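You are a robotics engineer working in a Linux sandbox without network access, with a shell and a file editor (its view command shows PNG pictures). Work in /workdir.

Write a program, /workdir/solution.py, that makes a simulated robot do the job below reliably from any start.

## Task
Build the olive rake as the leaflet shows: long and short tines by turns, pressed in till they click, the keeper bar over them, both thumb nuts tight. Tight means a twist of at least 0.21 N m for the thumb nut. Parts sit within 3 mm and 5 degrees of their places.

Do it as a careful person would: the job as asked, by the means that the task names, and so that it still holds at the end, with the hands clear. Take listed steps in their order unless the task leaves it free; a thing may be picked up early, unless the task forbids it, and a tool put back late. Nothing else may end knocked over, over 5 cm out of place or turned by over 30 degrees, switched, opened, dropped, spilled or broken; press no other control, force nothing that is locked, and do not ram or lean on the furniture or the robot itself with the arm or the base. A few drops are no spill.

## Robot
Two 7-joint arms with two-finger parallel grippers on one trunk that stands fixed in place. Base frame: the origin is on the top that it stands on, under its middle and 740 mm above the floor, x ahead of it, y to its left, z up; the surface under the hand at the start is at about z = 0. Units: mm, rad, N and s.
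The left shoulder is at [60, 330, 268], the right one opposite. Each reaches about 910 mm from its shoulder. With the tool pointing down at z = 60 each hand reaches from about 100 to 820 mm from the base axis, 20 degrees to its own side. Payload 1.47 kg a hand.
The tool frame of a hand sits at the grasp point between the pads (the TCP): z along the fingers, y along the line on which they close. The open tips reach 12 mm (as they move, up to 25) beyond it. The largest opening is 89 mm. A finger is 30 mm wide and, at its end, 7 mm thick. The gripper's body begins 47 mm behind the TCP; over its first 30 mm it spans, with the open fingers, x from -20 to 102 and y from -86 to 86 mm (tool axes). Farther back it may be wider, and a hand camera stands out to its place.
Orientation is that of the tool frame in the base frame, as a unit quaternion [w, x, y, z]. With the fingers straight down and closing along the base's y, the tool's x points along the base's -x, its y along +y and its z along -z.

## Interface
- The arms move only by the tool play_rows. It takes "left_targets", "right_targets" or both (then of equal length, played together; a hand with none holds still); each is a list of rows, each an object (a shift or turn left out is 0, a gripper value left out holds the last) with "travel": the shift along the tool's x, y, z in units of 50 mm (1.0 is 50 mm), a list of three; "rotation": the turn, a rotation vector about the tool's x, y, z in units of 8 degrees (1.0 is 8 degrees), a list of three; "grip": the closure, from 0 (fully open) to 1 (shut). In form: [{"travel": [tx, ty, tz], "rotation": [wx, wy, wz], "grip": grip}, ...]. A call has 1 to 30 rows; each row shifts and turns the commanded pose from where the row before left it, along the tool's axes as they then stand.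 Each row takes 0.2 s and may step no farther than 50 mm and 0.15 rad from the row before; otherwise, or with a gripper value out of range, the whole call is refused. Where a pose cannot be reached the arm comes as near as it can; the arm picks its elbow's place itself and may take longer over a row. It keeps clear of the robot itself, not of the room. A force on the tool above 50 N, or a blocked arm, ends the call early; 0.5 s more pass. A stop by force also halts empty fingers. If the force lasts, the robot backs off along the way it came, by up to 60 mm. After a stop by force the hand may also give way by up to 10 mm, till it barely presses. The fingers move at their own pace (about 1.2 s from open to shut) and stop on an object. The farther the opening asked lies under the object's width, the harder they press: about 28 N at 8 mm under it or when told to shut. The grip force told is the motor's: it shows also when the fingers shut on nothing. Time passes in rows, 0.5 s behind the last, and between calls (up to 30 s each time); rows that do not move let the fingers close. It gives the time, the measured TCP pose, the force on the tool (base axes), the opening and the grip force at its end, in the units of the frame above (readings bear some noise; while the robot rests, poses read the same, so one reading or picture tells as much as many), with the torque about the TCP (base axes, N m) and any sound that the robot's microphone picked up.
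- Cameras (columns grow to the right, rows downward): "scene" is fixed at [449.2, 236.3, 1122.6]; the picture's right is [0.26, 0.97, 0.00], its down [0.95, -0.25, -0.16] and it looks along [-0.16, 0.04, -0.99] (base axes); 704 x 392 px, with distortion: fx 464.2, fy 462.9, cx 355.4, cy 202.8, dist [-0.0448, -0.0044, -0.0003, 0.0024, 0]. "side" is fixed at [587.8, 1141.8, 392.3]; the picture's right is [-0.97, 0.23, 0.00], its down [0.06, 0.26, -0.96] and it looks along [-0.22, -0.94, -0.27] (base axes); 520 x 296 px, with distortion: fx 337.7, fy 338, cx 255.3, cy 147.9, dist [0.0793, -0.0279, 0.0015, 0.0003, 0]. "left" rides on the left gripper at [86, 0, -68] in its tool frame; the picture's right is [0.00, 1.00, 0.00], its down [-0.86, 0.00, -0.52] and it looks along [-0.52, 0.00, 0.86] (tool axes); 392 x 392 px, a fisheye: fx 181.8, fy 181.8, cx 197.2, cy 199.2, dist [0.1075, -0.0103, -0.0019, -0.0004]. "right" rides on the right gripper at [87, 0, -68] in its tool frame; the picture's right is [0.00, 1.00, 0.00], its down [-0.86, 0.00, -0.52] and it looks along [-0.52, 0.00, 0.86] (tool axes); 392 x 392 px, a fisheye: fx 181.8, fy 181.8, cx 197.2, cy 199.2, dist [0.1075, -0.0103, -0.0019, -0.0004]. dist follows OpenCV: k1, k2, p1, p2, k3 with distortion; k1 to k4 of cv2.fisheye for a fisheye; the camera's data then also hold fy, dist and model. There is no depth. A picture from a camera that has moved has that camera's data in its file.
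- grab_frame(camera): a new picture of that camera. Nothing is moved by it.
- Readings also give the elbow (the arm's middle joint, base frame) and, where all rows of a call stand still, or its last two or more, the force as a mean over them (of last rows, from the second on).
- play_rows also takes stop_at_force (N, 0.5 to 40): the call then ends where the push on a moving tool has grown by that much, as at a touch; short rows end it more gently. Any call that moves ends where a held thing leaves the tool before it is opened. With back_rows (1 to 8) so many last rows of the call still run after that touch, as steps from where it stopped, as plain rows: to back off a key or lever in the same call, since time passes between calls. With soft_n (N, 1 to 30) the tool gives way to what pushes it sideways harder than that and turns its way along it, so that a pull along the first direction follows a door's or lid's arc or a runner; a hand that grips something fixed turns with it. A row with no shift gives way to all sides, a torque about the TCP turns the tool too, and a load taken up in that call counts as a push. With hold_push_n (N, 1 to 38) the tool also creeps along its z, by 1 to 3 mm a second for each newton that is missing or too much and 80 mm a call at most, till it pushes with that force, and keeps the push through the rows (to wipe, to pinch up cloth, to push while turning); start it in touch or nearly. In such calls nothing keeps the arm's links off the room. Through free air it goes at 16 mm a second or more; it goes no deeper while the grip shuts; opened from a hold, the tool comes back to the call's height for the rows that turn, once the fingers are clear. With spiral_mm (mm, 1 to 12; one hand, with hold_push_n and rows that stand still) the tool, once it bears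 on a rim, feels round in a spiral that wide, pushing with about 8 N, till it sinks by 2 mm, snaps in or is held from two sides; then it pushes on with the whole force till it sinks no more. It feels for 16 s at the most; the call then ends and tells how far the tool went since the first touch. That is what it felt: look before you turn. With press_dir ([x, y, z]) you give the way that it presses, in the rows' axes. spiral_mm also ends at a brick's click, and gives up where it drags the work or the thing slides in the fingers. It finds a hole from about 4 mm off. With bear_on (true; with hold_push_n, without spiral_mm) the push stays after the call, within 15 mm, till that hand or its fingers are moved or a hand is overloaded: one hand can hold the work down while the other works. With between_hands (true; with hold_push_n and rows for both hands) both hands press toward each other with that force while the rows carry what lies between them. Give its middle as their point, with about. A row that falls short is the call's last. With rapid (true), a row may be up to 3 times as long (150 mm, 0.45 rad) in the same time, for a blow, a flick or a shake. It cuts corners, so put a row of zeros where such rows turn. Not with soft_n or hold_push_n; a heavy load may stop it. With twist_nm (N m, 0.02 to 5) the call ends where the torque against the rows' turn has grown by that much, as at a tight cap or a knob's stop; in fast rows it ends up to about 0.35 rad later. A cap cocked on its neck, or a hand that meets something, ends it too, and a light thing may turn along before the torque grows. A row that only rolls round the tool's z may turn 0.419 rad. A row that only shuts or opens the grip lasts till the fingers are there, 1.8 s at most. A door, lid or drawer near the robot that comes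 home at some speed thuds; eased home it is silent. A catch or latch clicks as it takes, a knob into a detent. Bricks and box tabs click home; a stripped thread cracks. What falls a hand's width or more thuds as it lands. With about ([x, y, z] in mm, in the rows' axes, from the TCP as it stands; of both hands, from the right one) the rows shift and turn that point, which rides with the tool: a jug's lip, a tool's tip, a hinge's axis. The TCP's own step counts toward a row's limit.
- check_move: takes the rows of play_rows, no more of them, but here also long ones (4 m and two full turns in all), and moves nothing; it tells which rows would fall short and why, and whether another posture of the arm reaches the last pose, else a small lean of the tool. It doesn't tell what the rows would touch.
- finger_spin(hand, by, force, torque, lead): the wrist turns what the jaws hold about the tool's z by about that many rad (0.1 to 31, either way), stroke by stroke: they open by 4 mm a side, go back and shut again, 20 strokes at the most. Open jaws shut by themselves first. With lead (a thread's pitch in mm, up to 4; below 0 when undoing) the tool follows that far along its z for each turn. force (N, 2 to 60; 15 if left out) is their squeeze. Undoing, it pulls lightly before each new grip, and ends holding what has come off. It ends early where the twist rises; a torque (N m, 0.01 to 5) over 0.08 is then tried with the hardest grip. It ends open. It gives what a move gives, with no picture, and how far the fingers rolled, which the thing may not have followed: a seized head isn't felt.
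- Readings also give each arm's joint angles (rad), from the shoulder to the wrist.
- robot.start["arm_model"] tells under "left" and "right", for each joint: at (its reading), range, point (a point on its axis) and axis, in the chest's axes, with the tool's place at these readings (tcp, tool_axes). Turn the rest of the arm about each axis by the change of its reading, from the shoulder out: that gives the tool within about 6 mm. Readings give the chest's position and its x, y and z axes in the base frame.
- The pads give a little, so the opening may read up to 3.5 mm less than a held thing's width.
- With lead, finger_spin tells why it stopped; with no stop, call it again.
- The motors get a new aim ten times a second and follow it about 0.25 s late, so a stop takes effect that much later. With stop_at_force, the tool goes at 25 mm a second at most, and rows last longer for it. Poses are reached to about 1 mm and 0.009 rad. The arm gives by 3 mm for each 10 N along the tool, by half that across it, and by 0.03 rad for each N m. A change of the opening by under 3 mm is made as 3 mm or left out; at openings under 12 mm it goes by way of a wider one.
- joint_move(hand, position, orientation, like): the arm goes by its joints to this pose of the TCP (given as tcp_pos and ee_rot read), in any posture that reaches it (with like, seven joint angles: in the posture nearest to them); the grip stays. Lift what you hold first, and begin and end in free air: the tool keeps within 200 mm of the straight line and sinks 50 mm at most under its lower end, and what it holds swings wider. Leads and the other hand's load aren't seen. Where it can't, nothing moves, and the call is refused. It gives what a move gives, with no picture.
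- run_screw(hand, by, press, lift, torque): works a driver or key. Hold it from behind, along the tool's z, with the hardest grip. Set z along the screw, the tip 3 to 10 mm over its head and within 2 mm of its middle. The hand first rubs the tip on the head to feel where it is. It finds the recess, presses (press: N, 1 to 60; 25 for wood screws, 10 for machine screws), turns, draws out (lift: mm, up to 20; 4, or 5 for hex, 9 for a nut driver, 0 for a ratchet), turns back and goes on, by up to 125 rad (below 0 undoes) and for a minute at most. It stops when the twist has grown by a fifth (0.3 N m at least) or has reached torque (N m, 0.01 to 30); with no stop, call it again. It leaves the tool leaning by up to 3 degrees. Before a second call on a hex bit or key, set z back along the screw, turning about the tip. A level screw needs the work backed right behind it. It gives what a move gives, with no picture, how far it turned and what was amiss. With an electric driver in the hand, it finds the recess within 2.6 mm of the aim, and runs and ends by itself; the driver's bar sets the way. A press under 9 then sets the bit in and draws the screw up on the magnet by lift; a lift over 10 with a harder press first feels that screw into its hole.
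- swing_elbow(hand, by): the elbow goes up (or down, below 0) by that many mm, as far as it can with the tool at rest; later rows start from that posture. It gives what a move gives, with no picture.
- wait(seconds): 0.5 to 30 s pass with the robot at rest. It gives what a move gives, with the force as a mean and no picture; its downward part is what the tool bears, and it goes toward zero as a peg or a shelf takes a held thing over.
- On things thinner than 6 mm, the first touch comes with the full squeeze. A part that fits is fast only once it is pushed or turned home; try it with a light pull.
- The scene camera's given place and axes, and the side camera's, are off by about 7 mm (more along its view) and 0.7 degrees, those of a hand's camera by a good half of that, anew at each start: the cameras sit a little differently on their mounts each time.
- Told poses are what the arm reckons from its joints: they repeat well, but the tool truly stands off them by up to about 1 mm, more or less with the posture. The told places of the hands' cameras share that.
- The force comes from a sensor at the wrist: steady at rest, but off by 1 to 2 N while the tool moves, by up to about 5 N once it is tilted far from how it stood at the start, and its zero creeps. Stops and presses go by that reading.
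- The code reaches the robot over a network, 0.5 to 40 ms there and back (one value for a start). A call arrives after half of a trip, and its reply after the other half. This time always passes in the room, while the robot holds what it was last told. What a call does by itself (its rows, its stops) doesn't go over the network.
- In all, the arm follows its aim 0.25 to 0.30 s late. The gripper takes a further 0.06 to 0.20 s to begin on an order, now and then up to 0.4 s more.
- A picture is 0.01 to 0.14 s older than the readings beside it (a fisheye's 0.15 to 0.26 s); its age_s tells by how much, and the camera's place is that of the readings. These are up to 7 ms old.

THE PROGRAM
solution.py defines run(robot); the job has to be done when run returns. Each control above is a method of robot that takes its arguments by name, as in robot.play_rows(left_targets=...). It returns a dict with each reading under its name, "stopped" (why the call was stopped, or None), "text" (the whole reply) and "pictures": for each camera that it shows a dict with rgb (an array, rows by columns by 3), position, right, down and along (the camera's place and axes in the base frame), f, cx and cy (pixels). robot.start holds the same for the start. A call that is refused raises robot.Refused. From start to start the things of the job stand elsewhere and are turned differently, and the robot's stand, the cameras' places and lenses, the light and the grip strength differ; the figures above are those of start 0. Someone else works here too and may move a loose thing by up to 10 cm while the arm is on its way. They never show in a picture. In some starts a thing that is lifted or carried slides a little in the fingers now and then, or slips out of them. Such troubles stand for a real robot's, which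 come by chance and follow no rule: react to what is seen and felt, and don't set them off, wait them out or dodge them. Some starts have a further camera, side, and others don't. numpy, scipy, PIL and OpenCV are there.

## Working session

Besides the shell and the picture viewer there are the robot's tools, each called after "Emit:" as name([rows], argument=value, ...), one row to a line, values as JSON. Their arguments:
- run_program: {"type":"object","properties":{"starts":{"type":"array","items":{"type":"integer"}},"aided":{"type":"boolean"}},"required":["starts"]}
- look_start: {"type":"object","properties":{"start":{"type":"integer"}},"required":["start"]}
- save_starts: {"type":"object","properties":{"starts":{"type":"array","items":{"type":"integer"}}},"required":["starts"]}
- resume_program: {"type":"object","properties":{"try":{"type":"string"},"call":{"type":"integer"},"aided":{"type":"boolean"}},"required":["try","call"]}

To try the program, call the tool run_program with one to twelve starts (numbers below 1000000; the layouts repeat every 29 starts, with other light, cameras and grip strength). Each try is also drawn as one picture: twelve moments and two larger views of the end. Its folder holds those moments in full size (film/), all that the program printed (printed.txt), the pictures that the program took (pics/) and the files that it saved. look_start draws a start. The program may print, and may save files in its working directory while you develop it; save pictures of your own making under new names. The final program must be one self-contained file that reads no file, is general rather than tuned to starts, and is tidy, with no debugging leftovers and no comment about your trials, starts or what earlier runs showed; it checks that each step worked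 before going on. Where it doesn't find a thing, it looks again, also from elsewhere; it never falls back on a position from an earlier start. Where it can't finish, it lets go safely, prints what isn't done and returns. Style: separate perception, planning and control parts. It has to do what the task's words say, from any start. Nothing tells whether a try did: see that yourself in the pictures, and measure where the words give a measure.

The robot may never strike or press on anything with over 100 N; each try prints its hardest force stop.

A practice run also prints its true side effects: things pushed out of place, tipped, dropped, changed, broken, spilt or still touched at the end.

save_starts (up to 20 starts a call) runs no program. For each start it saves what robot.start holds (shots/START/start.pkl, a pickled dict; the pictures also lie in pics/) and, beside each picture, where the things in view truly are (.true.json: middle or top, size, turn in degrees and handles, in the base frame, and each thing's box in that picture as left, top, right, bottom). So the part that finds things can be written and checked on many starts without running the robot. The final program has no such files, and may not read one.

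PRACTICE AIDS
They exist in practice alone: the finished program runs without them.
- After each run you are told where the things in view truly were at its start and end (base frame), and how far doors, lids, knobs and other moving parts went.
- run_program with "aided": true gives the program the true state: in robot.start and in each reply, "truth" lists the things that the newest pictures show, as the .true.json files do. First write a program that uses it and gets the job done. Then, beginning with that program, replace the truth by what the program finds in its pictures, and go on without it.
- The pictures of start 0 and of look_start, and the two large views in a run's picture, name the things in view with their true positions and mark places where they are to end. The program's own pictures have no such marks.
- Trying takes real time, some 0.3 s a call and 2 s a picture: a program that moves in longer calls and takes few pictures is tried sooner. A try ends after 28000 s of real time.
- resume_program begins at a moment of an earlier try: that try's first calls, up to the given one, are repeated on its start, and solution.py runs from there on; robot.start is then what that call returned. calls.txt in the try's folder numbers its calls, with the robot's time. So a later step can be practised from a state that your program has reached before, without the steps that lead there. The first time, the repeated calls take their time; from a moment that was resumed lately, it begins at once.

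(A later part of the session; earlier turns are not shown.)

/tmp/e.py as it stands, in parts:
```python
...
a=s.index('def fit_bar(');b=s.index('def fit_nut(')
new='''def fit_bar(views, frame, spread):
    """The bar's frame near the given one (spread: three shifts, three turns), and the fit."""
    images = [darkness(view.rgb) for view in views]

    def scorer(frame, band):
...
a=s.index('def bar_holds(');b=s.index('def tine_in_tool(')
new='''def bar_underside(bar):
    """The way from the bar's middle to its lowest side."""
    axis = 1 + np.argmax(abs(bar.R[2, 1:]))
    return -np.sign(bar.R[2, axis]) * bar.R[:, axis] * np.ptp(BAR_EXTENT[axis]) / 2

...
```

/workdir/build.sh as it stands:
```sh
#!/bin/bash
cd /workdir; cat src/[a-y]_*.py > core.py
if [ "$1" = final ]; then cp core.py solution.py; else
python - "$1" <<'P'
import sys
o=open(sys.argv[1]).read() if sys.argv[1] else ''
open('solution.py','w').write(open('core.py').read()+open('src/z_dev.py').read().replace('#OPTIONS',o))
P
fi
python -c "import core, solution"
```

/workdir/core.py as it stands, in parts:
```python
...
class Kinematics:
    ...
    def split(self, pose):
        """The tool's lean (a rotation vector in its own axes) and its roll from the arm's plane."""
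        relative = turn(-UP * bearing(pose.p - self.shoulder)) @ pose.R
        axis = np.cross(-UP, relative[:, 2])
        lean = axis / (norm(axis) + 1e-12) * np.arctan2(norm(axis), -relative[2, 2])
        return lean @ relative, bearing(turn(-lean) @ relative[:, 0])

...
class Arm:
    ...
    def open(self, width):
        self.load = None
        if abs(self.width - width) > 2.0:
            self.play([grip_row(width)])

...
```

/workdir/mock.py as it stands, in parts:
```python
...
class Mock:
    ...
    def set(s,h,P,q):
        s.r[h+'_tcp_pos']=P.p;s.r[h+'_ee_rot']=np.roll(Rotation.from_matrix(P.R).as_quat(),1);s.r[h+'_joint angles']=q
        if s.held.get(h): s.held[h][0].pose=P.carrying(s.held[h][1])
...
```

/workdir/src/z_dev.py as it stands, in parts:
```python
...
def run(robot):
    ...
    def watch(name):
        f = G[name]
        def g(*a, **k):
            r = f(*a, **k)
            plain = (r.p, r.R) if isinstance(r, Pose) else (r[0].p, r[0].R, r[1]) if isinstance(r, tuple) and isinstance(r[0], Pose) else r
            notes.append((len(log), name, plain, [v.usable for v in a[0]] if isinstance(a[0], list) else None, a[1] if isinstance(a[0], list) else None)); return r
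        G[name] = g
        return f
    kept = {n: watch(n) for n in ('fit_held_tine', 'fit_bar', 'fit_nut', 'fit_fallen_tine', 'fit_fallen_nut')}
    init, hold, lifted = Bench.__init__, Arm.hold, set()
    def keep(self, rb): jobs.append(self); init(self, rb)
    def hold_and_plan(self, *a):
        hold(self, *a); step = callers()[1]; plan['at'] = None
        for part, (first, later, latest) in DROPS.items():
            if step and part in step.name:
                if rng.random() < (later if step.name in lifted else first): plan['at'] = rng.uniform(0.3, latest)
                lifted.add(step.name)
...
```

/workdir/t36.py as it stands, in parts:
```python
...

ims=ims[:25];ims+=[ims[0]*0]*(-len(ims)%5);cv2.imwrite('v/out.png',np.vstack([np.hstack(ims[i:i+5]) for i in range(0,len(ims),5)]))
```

Emit:
run_program(starts=[0,6,27,28], aided=true)

```text
start 0: the program crashed; ended at 1762 s after 1139 calls; force stops 0; side effects: none; picture: runs/030_start0/film.png
truly, at the start (base frame, mm): keeper bar middle [462.0, 499.0, 6.0], turned -111.0 degrees; long tine middle [661.0, 477.0, 89.0], turned -135.0 degrees; long tine middle [637.0, 453.0, 89.0], turned -135.0 degrees; long tine middle [613.0, 429.0, 89.0], turned -135.0 degrees; long tine middle [589.0, 405.0, 89.0], turned -135.0 degrees; long tine middle [565.0, 381.0, 89.0], turned -135.0 degrees; long tine middle [541.0, 357.0, 89.0], turned -135.0 degrees; short tine middle [204.0, 20.0, 69.0], turned -135.0 degrees; short tine middle [180.0, -4.0, 69.0], turned -135.0 degrees; short tine middle [156.0, -28.0, 69.0], turned -135.0 degrees; short tine middle [132.0, -52.0, 69.0], turned -135.0 degrees; short tine middle [107.0, -76.0, 69.0], turned -135.0 degrees; thumb nut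 middle [179.0, 355.0, 8.0], turned 128.0 degrees; thumb nut middle [115.0, 111.0, 8.0], turned -156.0 degrees; leaflet middle [547.0, 100.0, 133.0], turned -132.0 degrees; rake head middle [382.0, 184.0, 88.0], turned -135.0 degrees
truly, at the end (base frame, mm): keeper bar middle [381.0, 185.0, 136.0], turned 45.0 degrees; long tine middle [459.0, 261.0, 177.0], turned -126.0 degrees; long tine middle [428.0, 230.0, 177.0], turned -135.0 degrees; long tine middle [397.0, 199.0, 177.0], turned -135.0 degrees; long tine middle [366.0, 168.0, 177.0], turned -135.0 degrees; long tine middle [335.0, 137.0, 177.0], turned -135.0 degrees; long tine middle [303.0, 106.0, 177.0], turned -135.0 degrees; short tine middle [444.0, 245.0, 157.0], turned -136.0 degrees; short tine middle [413.0, 214.0, 157.0], turned -136.0 degrees; short tine middle [381.0, 183.0, 157.0], turned -136.0 degrees; short tine middle [350.0, 152.0, 157.0], turned -136.0 degrees; short tine middle [319.0, 121.0, 157.0], turned -135.0 degrees; thumb nut middle [489.0, 290.0, 150.0], turned 88.0 degrees; thumb nut middle [274.0, 76.0, 150.0], turned -130.0 degrees; leaflet middle [547.0, 100.0, 133.0], turned -132.0 degrees
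51 flipped [-0.232  0.611 -0.48   0.96  -2.361 -1.583  1.461] [556.9 443.9 356.4]
368 keeper bar: (dropped)
498 keeper bar: it slipped out of the fingers
864 thumb nut 1: it slipped out of the fingers
1139 The rake is built.
Traceback (most recent call last):
  File "solution.py", line 2544, in run
    pickle.dump(dict(log=log, notes=notes, start=robot.start, head=None if j.head is None else (j.head.p, j.head.yaw), mount={a.hand: a.mount for a in j.arms}, fronts=j.leaflet_fronts), open('log.pkl', 'wb'))
    ~~~~~~~~~~~^^^^^^^^^^^^^^^^^^^^^^^^^^^^^^^^^^^^^^^^^^^^^^^^^^^^^^^^^^^^^^^^^^^^^^^^^^^^^^^^^^^^^^^^^^^^^^^^^^^^^^^^^^^^^^^^^^^^^^^^^^^^^^^^^^^^^^^^^^^^^^^^^^^^^^^^^^^^^^^^^^^^^^^^^^^^^^^^^^^^^^^^^^^^^^^^^
_pickle.PicklingError: Can't pickle <class '<run_path>.Pose'>: import of module '<run_path>' failed

start 6: the program crashed; ended at 1433 s after 966 calls; force stops 0; side effects: none; picture: runs/030_start6/film.png
truly, at the start (base frame, mm): keeper bar middle [119.0, -204.0, 6.0], turned 133.0 degrees; long tine middle [88.0, 95.0, 89.0], turned -45.0 degrees; long tine middle [112.0, 71.0, 89.0], turned -45.0 degrees; long tine middle [136.0, 47.0, 89.0], turned -45.0 degrees; long tine middle [161.0, 23.0, 89.0], turned -45.0 degrees; long tine middle [185.0, -1.0, 89.0], turned -45.0 degrees; long tine middle [209.0, -25.0, 89.0], turned -45.0 degrees; short tine middle [546.0, -362.0, 69.0], turned -45.0 degrees; short tine middle [570.0, -386.0, 69.0], turned -45.0 degrees; short tine middle [594.0, -410.0, 69.0], turned -45.0 degrees; short tine middle [618.0, -434.0, 69.0], turned -45.0 degrees; short tine middle [642.0, -458.0, 69.0], turned -45.0 degrees; thumb nut middle [422.0, -384.0, 8.0], turned -25.0 degrees; thumb nut middle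 [390.0, -446.0, 8.0], turned 34.0 degrees; rake head middle [382.0, -184.0, 88.0], turned -45.0 degrees; leaflet middle [561.0, 6.0, 133.0], turned -63.0 degrees
truly, at the end (base frame, mm): keeper bar middle [382.0, -183.0, 136.0], turned 135.0 degrees; long tine middle [304.0, -106.0, 177.0], turned -45.0 degrees; long tine middle [335.0, -137.0, 177.0], turned -46.0 degrees; long tine middle [366.0, -168.0, 177.0], turned -45.0 degrees; long tine middle [397.0, -199.0, 177.0], turned -45.0 degrees; long tine middle [428.0, -230.0, 177.0], turned -45.0 degrees; long tine middle [459.0, -262.0, 177.0], turned -44.0 degrees; short tine middle [320.0, -121.0, 157.0], turned -45.0 degrees; short tine middle [351.0, -152.0, 157.0], turned -45.0 degrees; short tine middle [382.0, -184.0, 157.0], turned -45.0 degrees; short tine middle [413.0, -215.0, 157.0], turned -45.0 degrees; short tine middle [444.0, -246.0, 157.0], turned -45.0 degrees; thumb nut middle [275.0, -76.0, 150.0], turned 79.0 degrees; thumb nut middle [489.0, -291.0, 150.0], turned 42.0 degrees; leaflet middle [561.0, 6.0, 133.0], turned -63.0 degrees
362 keeper bar: (dropped)
966 The rake is built.
Traceback (most recent call last):
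  File "solution.py", line 2544, in run
    pickle.dump(dict(log=log, notes=notes, start=robot.start, head=None if j.head is None else (j.head.p, j.head.yaw), mount={a.hand: a.mount for a in j.arms}, fronts=j.leaflet_fronts), open('log.pkl', 'wb'))
    ~~~~~~~~~~~^^^^^^^^^^^^^^^^^^^^^^^^^^^^^^^^^^^^^^^^^^^^^^^^^^^^^^^^^^^^^^^^^^^^^^^^^^^^^^^^^^^^^^^^^^^^^^^^^^^^^^^^^^^^^^^^^^^^^^^^^^^^^^^^^^^^^^^^^^^^^^^^^^^^^^^^^^^^^^^^^^^^^^^^^^^^^^^^^^^^^^^^^^^^^^^^^
_pickle.PicklingError: Can't pickle <class '<run_path>.Pose'>: import of module '<run_path>' failed

start 27: the program crashed; ended at 2547 s after 1575 calls; force stops 0; side effects: rake keeper was dropped, not set down; picture: runs/030_start27/film.png
truly, at the start (base frame, mm): keeper bar middle [341.0, 391.0, 6.0], turned 40.0 degrees; long tine middle [661.0, 478.0, 89.0], turned -135.0 degrees; long tine middle [637.0, 454.0, 89.0], turned -135.0 degrees; long tine middle [613.0, 429.0, 89.0], turned -135.0 degrees; long tine middle [589.0, 405.0, 89.0], turned -135.0 degrees; long tine middle [565.0, 381.0, 89.0], turned -135.0 degrees; long tine middle [541.0, 357.0, 89.0], turned -135.0 degrees; short tine middle [204.0, 20.0, 69.0], turned -135.0 degrees; short tine middle [180.0, -4.0, 69.0], turned -135.0 degrees; short tine middle [156.0, -28.0, 69.0], turned -135.0 degrees; short tine middle [132.0, -52.0, 69.0], turned -135.0 degrees; short tine middle [108.0, -76.0, 69.0], turned -135.0 degrees; thumb nut middle [196.0, 103.0, 8.0], turned -36.0 degrees; thumb nut middle [128.0, 28.0, 8.0], turned -65.0 degrees; rake head middle [382.0, 184.0, 88.0], turned -135.0 degrees; leaflet middle [666.0, 91.0, 133.0], turned -142.0 degrees
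truly, at the end (base frame, mm): keeper bar middle [383.0, 185.0, 136.0], turned 45.0 degrees; long tine middle [460.0, 262.0, 177.0], turned -129.0 degrees; long tine middle [429.0, 231.0, 177.0], turned -100.0 degrees; long tine middle [398.0, 200.0, 177.0], turned -135.0 degrees; long tine middle [367.0, 169.0, 177.0], turned -135.0 degrees; long tine middle [336.0, 138.0, 177.0], turned -135.0 degrees; long tine middle [305.0, 106.0, 177.0], turned -135.0 degrees; short tine middle [445.0, 246.0, 157.0], turned -137.0 degrees; short tine middle [414.0, 215.0, 157.0], turned -135.0 degrees; short tine middle [382.0, 184.0, 157.0], turned -135.0 degrees; short tine middle [351.0, 153.0, 157.0], turned 129.0 degrees; short tine middle [320.0, 122.0, 157.0], turned -135.0 degrees; thumb nut middle [490.0, 292.0, 150.0], turned 67.0 degrees; thumb nut middle [275.0, 77.0, 150.0], turned 42.0 degrees
49 flipped [-0.267  0.599 -0.407  0.958 -2.409 -1.569  1.484] [555.7 444.2 356.3]
164 long tine 5: it slipped out of the fingers
348 short tine 4: it slipped out of the fingers
486 keeper bar: (dropped)
586 keeper bar: it lay in a corner
629 keeper bar: the left arm met something on its way
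843 keeper bar: (dropped)
1215 thumb nut 1: it slipped out of the fingers
1575 The rake is built.
Traceback (most recent call last):
  File "solution.py", line 2544, in run
    pickle.dump(dict(log=log, notes=notes, start=robot.start, head=None if j.head is None else (j.head.p, j.head.yaw), mount={a.hand: a.mount for a in j.arms}, fronts=j.leaflet_fronts), open('log.pkl', 'wb'))
    ~~~~~~~~~~~^^^^^^^^^^^^^^^^^^^^^^^^^^^^^^^^^^^^^^^^^^^^^^^^^^^^^^^^^^^^^^^^^^^^^^^^^^^^^^^^^^^^^^^^^^^^^^^^^^^^^^^^^^^^^^^^^^^^^^^^^^^^^^^^^^^^^^^^^^^^^^^^^^^^^^^^^^^^^^^^^^^^^^^^^^^^^^^^^^^^^^^^^^^^^^^^^
_pickle.PicklingError: Can't pickle <class '<run_path>.Pose'>: import of module '<run_path>' failed

start 28: the program crashed; ended at 1528 s after 953 calls; force stops 0; side effects: rake keeper was dropped, not set down; picture: runs/030_start28/film.png
truly, at the start (base frame, mm): keeper bar middle [397.0, 456.0, 6.0], turned 41.0 degrees; long tine middle [661.0, 478.0, 89.0], turned -135.0 degrees; long tine middle [637.0, 454.0, 89.0], turned -135.0 degrees; long tine middle [613.0, 429.0, 89.0], turned -135.0 degrees; long tine middle [589.0, 405.0, 89.0], turned -135.0 degrees; long tine middle [565.0, 381.0, 89.0], turned -135.0 degrees; long tine middle [541.0, 357.0, 89.0], turned -135.0 degrees; short tine middle [204.0, 20.0, 69.0], turned -135.0 degrees; short tine middle [180.0, -4.0, 69.0], turned -135.0 degrees; short tine middle [156.0, -28.0, 69.0], turned -135.0 degrees; short tine middle [132.0, -52.0, 69.0], turned -135.0 degrees; short tine middle [108.0, -76.0, 69.0], turned -135.0 degrees; thumb nut middle [182.0, 205.0, 8.0], turned -31.0 degrees; thumb nut middle [112.0, 75.0, 8.0], turned 18.0 degrees; rake head middle [382.0, 184.0, 88.0], turned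 -135.0 degrees; leaflet middle [623.0, 81.0, 133.0], turned -152.0 degrees
truly, at the end (base frame, mm): keeper bar middle [382.0, 186.0, 136.0], turned -135.0 degrees; long tine middle [460.0, 262.0, 177.0], turned -146.0 degrees; long tine middle [429.0, 231.0, 177.0], turned -135.0 degrees; long tine middle [398.0, 200.0, 177.0], turned -136.0 degrees; long tine middle [367.0, 169.0, 177.0], turned -136.0 degrees; long tine middle [335.0, 138.0, 177.0], turned -135.0 degrees; long tine middle [304.0, 107.0, 177.0], turned -136.0 degrees; short tine middle [445.0, 246.0, 157.0], turned -136.0 degrees; short tine middle [413.0, 215.0, 157.0], turned -135.0 degrees; short tine middle [382.0, 184.0, 157.0], turned -136.0 degrees; short tine middle [351.0, 153.0, 157.0], turned -135.0 degrees; short tine middle [320.0, 122.0, 157.0], turned -136.0 degrees; thumb nut middle [490.0, 292.0, 150.0], turned -16.0 degrees; thumb nut middle [274.0, 77.0, 150.0], turned 56.0 degrees; leaflet middle [623.0, 81.0, 133.0], turned -152.0 degrees
52 flipped [-0.258  0.597 -0.422  0.962 -2.4   -1.571  1.484] [555.8 444.4 356.8]
189 long tine 6: it slipped out of the fingers
420 keeper bar: (dropped)
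476 keeper bar: it slipped out of the fingers
532 keeper bar: (dropped)
683 thumb nut 1: it slipped out of the fingers
953 The rake is built.
Traceback (most recent call last):
  File "solution.py", line 2544, in run
    pickle.dump(dict(log=log, notes=notes, start=robot.start, head=None if j.head is None else (j.head.p, j.head.yaw), mount={a.hand: a.mount for a in j.arms}, fronts=j.leaflet_fronts), open('log.pkl', 'wb'))
    ~~~~~~~~~~~^^^^^^^^^^^^^^^^^^^^^^^^^^^^^^^^^^^^^^^^^^^^^^^^^^^^^^^^^^^^^^^^^^^^^^^^^^^^^^^^^^^^^^^^^^^^^^^^^^^^^^^^^^^^^^^^^^^^^^^^^^^^^^^^^^^^^^^^^^^^^^^^^^^^^^^^^^^^^^^^^^^^^^^^^^^^^^^^^^^^^^^^^^^^^^^^^
_pickle.PicklingError: Can't pickle <class '<run_path>.Pose'>: import of module '<run_path>' failed
```

```bash
cd /workdir && ls runs/030_start27 runs/030_start27/film && ls runs/030_start27/pics | wc -l && sed -n '480,490p;575,640p' runs/030_start27/calls.txt | cut -c1-150
```

```text
runs/030_start27:
calls.txt
film
film.png
log.pkl
pics
printed.txt
solution.py

runs/030_start27/film:
00_0s.png
01_54s.png
02_141s.png
03_234s.png
04_457s.png
05_711s.png
06_946s.png
07_1167s.png
08_1598s.png
09_1893s.png
10_2357s.png
11_2547s.png
294
480 785.6 s play_rows
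481 786.8 s play_rows
482 788.2 s play_rows
483 788.3 s check_move
484 795.0 s play_rows
485 795.9 s play_rows
486 797.1 s play_rows
487 797.2 s check_move
488 798.6 s play_rows
489 799.4 s play_rows
490 799.4 s grab_frame
575 925.8 s play_rows
576 926.8 s swing_elbow
577 928.1 s play_rows
578 929.4 s swing_elbow
579 934.0 s play_rows
580 935.1 s swing_elbow
581 938.7 s play_rows
582 939.5 s play_rows
583 940.5 s play_rows
584 941.2 s play_rows
585 946.0 s play_rows
586 947.2 s play_rows
587 947.4 s check_move
588 950.8 s play_rows
589 951.5 s play_rows
590 951.5 s grab_frame
591 951.9 s check_move
592 953.7 s play_rows
593 954.5 s play_rows
594 955.3 s play_rows
595 955.3 s grab_frame
596 955.8 s check_move
597 957.2 s play_rows
598 958.0 s play_rows
599 958.0 s grab_frame
600 958.1 s check_move
601 964.7 s play_rows
602 966.7 s play_rows
603 967.7 s swing_elbow
604 969.5 s play_rows
605 970.5 s swing_elbow
606 972.3 s play_rows
607 973.3 s swing_elbow
608 975.0 s play_rows
609 976.0 s swing_elbow
610 978.0 s play_rows
611 979.0 s swing_elbow
612 980.0 s play_rows
613 981.0 s swing_elbow
614 981.8 s play_rows
615 981.8 s grab_frame
616 981.9 s check_move
617 984.1 s play_rows
618 984.9 s play_rows
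619 984.9 s grab_frame
620 985.0 s check_move
621 991.7 s play_rows
622 998.3 s play_rows
623 999.6 s play_rows
624 1000.4 s play_rows
625 1000.4 s grab_frame
626 1005.4 s check_move
627 1010.8 s play_rows
628 1011.8 s swing_elbow
629 1015.8 s play_rows
630 1015.9 s check_move
631 1018.9 s play_rows
632 1019.7 s play_rows
633 1019.7 s grab_frame
634 1020.1 s check_move
635 1021.5 s play_rows
636 1022.3 s play_rows
637 1022.3 s grab_frame
638 1022.8 s check_move
639 1024.2 s play_rows
640 1025.0 s play_rows
```

View /workdir/runs/030_start27/film.png

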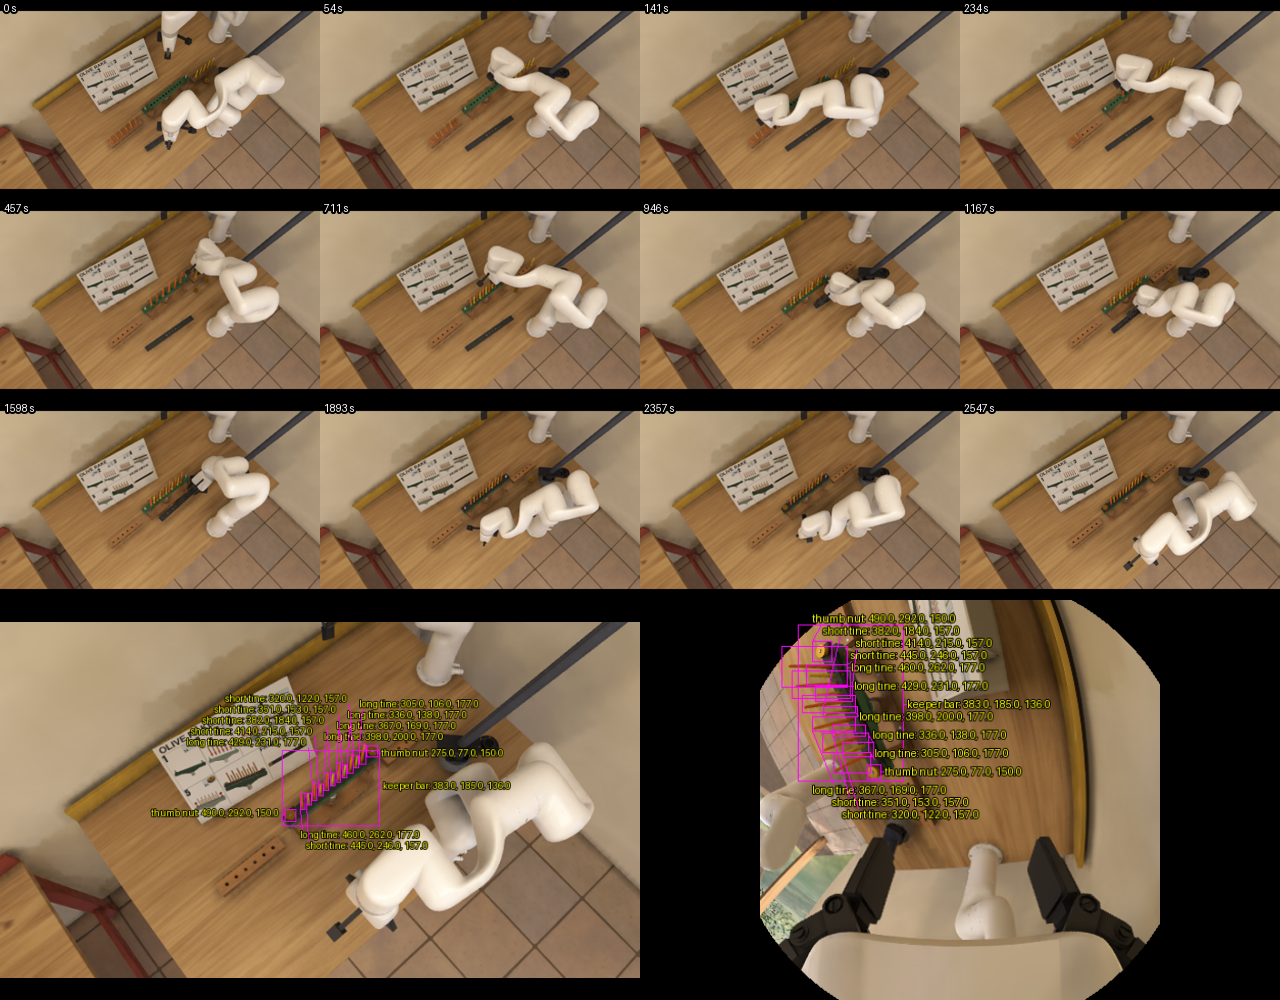

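```bash
cd /workdir && ls runs/030_start27/pics | head -8; cat > t43.py <<'E'
# t43.py run cols scale from to [step]: the pictures of a run without log, by call number
import sys,glob,cv2,numpy as np
r=glob.glob(f'runs/*{sys.argv[1]}')[0];cols=int(sys.argv[2]);sc=float(sys.argv[3]);a,b=int(sys.argv[4]),int(sys.argv[5]);st=int(sys.argv[6]) if sys.argv[6:] else 1
calls=[int(l.split()[0]) for l in open(r+'/calls.txt') if 'grab_frame' in l]
pics=sorted(glob.glob(r+'/pics/*.png'));pics=pics[len(pics)-len(calls):]
ims=[]
for c,p in [(c,p) for c,p in zip(calls,pics) if a<=c<=b and 'scene' not in p][::st]:
    im=cv2.resize(cv2.imread(p)[:300],None,fx=sc,fy=sc);cv2.putText(im,str(c),(3,14),0,.5,(0,255,255),1);ims.append(im)
H,W=ims[0].shape[:2];o=np.zeros((H*((len(ims)+cols-1)//cols),W*cols,3),np.uint8)
for k,i in enumerate(ims): o[k//cols*H:k//cols*H+H,k%cols*W:k%cols*W+W]=i
cv2.imwrite('v/out.png',o);print(len(ims),len(pics),len(calls))
E
python t43.py 030_start27 5 0.8 486 720
```

```text
000_left.json
000_left.png
000_right.json
000_right.png
000_scene.json
000_scene.png
000_side.json
000_side.png
31 143 143
```

View /workdir/v/out.png

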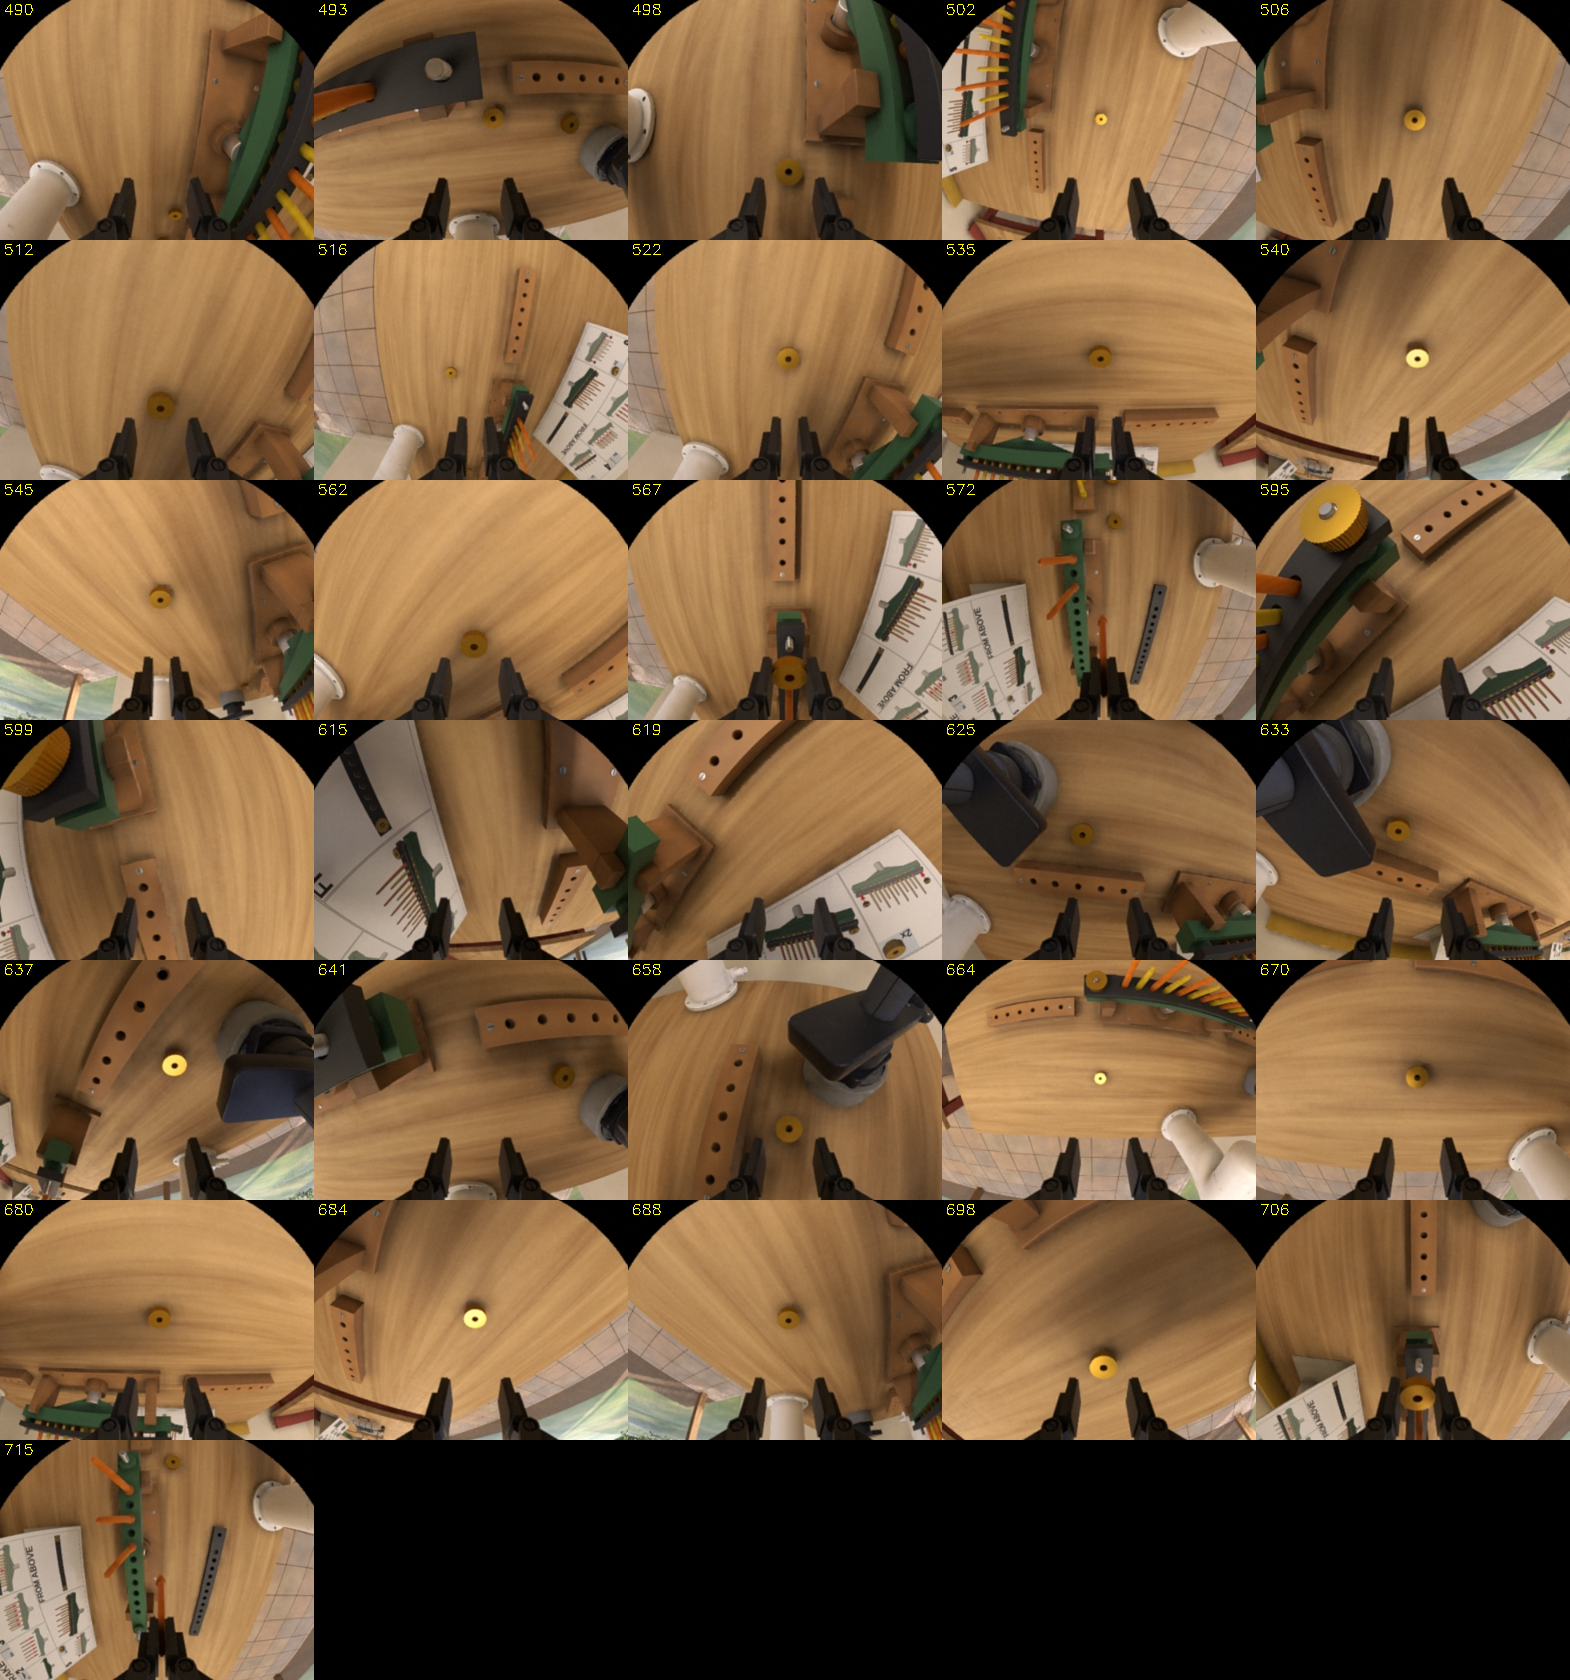

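```bash
cd /workdir && ls runs/030_start27/pics | grep png | sed -n '5,12p'; cat > t43.py <<'E'
# t43.py run cols scale from to [step]: the pictures of a run without log, by call number
import sys,glob,cv2,numpy as np,os
r=glob.glob(f'runs/*{sys.argv[1]}')[0];cols=int(sys.argv[2]);sc=float(sys.argv[3]);a,b=int(sys.argv[4]),int(sys.argv[5]);st=int(sys.argv[6]) if sys.argv[6:] else 1
pics=sorted((int(os.path.basename(p).split('_')[0]),p) for p in glob.glob(r+'/pics/*.png'))
ims=[]
for c,p in [(c,p) for c,p in pics if a<=c<=b and 'scene' not in p][::st]:
    im=cv2.resize(cv2.imread(p)[:300],None,fx=sc,fy=sc);cv2.putText(im,str(c),(3,14),0,.5,(0,255,255),1);ims.append(im)
H,W=ims[0].shape[:2];o=np.zeros((H*((len(ims)+cols-1)//cols),W*cols,3),np.uint8)
for k,i in enumerate(ims): o[k//cols*H:k//cols*H+H,k%cols*W:k%cols*W+W]=i
cv2.imwrite('v/out.png',o);print(len(ims),len(pics))
E
python t43.py 030_start27 5 0.7 486 1010 3
```

```text
016_left.png
021_left.png
026_left.png
032_left.png
037_left.png
043_left.png
049_left.png
055_left.png
21 147
```

View /workdir/v/out.png

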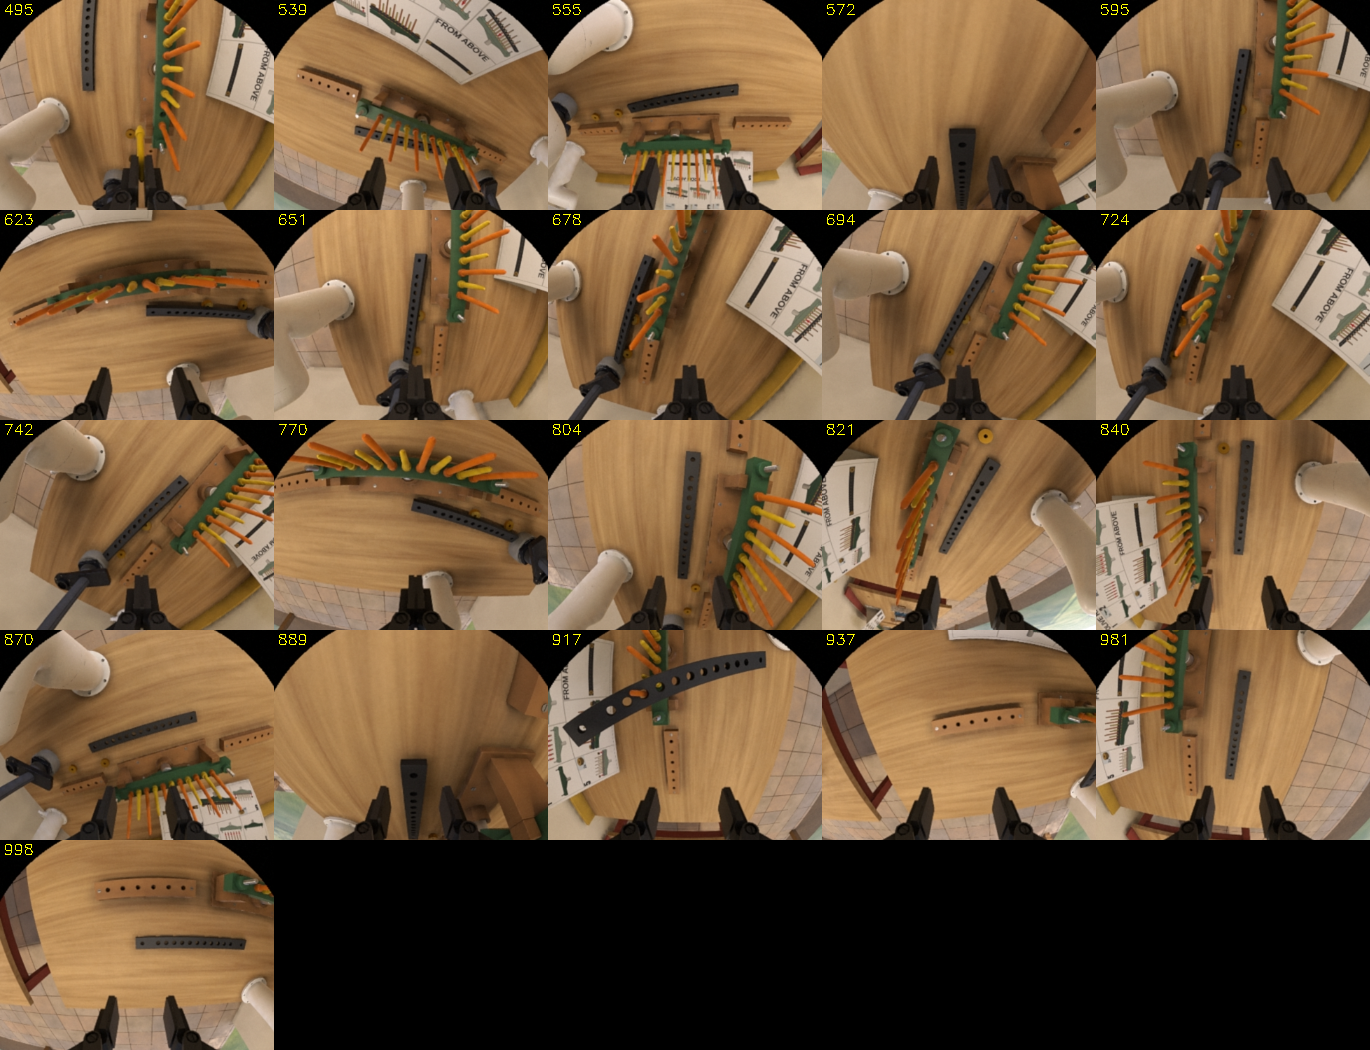

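```bash
cd /workdir && python - <<'E'
s=open('src/z_dev.py').read()
s=s.replace("a[1] if isinstance(a[0], list) else None)); return r","a[1] if isinstance(a[1], np.ndarray) else None)); return r")
s=s.replace("'fit_fallen_tine', 'fit_fallen_nut')","'fit_fallen_tine', 'fit_fallen_nut', 'fit_fallen_bar')")
open('src/z_dev.py','w').write(s)
E
./build.sh final; export OMP_NUM_THREADS=1; (timeout 570 python mock.py all $(seq 0 14) > /tmp/m1.txt 2>&1 & timeout 570 python mock.py all $(seq 15 28) > /tmp/m2.txt 2>&1; wait); cat /tmp/m1.txt /tmp/m2.txt | sed 's/^\([0-9]*\) \([0-9]*\) [^|]*|/\1 \2 .. |/' | cut -c1-170; grep -c FAILED /tmp/m1.txt /tmp/m2.txt; cut -d'|' -f1 /tmp/m1.txt /tmp/m2.txt | grep '\[' | cut -c1-200
```

```text
0 84 .. | 43 72['w[-140. -185.]'] 75
1 87 .. | 47 103['w[-220. -145.]'] 128/cpu10['w[-220. -145.]']
2 81 .. | 57 66 57
3 80 .. | 57 77 148/s35/cpu9['w[-140. -185.]']['WRIST q6 0.3 q5 2.1 over {4}']
4 81 .. | 53 63 59
5 85 .. | 53 72 59
6 83 .. | 61 67 53
7 80 .. | 42 107['w[-140. -185.]'] 72
8 85 .. | 92['w[ -20. -105.]'] 64 55
9 78 .. | 55 96['w[-140. -185.]'] 75
10 85 .. | 57 73 86
11 86/s5 33 29 27 27 27 26 44 35 34 34 32 | 47 61 134['w[-220. -145.]']
12 86 .. | 57 62 57
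13 81 .. | 57 66 56
14 85/s5 33 29 27 27 27 26 45 35 34 34 34 | 54 129['w[-140. -185.]'] 136/s35/cpu11['w[-140. -185.]']['WRIST q6 0.2 q5 2.1 over {4}']
15 82 .. | 56 97['w[-140. -185.]'] 132['w[-140. -185.]']
16 79 .. | 57 111['w[-140. -185.]'] 141/s35['w[-140. -185.]']['WRIST q6 0.3 q5 2.2 over {4}']
17 80 .. | 55 78 164/s35/cpu9['w[-140. -185.]']['WRIST q6 0.1 q5 2.1 over {4}']
18 83 .. | 48 125['w[-140. -185.]'] 137['w[-140. -185.]']
19 84 .. | 42 63 147/s67/cpu9['w[-140. -185.]']['WRIST q6 0.3 q5 2.1 over {4}']
20 83 .. | 55 114['w[-140. -185.]'] 141/s35/cpu8['w[-140. -185.]']['WRIST q6 0.3 q5 2.1 over {4}']
21 83 .. | 56 89/s44 80
22 75 .. | 124/s24/cpu20['w[-100. -105.]'] 64 57
23 82 .. | 59 68 54
24 77 .. | 56 93['w[-140. -185.]'] 137/s35/cpu9['w[-140. -185.]']['WRIST q6 0.2 q5 2.1 over {4}']
25 84 .. | 57 77 140['w[-140. -185.]']['WRIST q6 0.4 q5 0.7 over {1}']
26 82 .. | 59 100['w[ 180. -265.]'] 57
27 80 .. | 55 84 67
28 82 .. | 56 98['w[-140. -185.]'] 79
/tmp/m1.txt:0
/tmp/m2.txt:0
```

```bash
cd /workdir && awk 'length>110{print FILENAME":"FNR": "length}' src/[a-y]_*.py; python -m pyflakes core.py 2>&1 | head; python - <<'E'
import ast,re
s=open('/workdir/core.py').read();t=ast.parse(s)
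names=set()
for n in ast.walk(t):
    if isinstance(n,(ast.FunctionDef,ast.ClassDef)): names.add(n.name)
for n in t.body:
    if isinstance(n,ast.Assign):
        for x in ast.walk(n.targets[0]):
            if isinstance(x,ast.Name): names.add(x.id)
for n in ast.walk(t):
    if isinstance(n,ast.Attribute) and isinstance(n.ctx,ast.Store): names.add(n.attr)
print([n for n in names if len(re.findall(r'\b'+n+r'\b',s))<2])
E
cat mock5.py | head -20; sed -n '178,204p' src/e_plan.py
```

```text
src/a_base.py:58: 112
src/c_find.py:136: 114
src/h_arm.py:36: 113
src/j_bench.py:122: 112
src/j_bench.py:328: 113
src/j_bench.py:357: 112
src/k_survey.py:54: 111
src/k_survey.py:63: 114
src/l_tines.py:140: 114
src/m_bar.py:59: 113
src/n_nuts.py:61: 116
python3.13: No module named pyflakes
[]
from mock import *
import cProfile,pstats
m,b=setup(22);out=[];do(m,Survey(b),out);skip_tines(m,b)
p=[p for p in m.parts if p.name=='bar'][0];p.pose=Pose(b.head.to_base([-366.7,-241.4,0]),p.pose.R)
st=SetBar(b);st.attempts=4
n=[0];cl=Mover.clearance
def c(self,poses): n[0]+=1;return cl(self,poses)
Mover.clearance=c
import signal
def h(*a): raise KeyboardInterrupt
signal.signal(signal.SIGALRM,h);signal.alarm(300)
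pr=cProfile.Profile();pr.enable()
try: do(m,st,out)
except KeyboardInterrupt: pass
pr.disable();print(out,n,b.head.to_local(b.worker.pose.p));pstats.Stats(pr).sort_stats('cumtime').print_stats('core',22)
    knuckle = vec(7.0, 35.0 + 55.0 * np.sin(swing), -91.0 + 55.0 * np.cos(swing))
    finger = np.vstack([box_points((-15, 15), (half, half + 7), (tip, tip), 16.0),
                        box_points((-15, 15), (half, half + 13), (tip - 45, tip - 13), 17.0)])
    link = np.vstack([np.linspace(vec(16.0, half + 17, tip - 44), knuckle, 5),
                      np.linspace(knuckle, vec(7.0, 47.0, -88.0), 5)])
    link = np.vstack([link, link * vec(-1, 1, 1)])
    return [part * vec(1, side, 1) for side in (-1, 1) for part in (finger, link)] + [
        np.vstack([box_points((-26, 26), (-48, 48), (-88, -52), 27.0),
                   box_points((-36, 36), (-48, 48), (-170, -110), 37.0)]),
        box_points((-60, -36), (-16, 16), (-120, -82), 25.0),
        np.vstack([box_points((68, 104), (-22, 22), (-105, -52), 27.0),
                   box_points((40, 70), (-12, 12), (-130, -100), 31.0)])]


class Box:
    def __init__(self, frame, xs, ys, zs):
        low, high = np.sort([xs, ys, zs]).T
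        self.frame, self.half = Pose(frame.to_base((low + high) / 2), frame.R), (high - low) / 2

    def distance(self, points):
        beyond = abs(self.frame.to_local(points)) - self.half
        return norm(np.maximum(beyond, 0.0)) + np.minimum(beyond.max(-1), 0.0)

    def outline(self):
        """Clouds of points that cover it piece by piece."""
        return [self.frame.to_base(box_points(*np.outer(self.half + 4.0, [-1, 1]), 60.0))]
```

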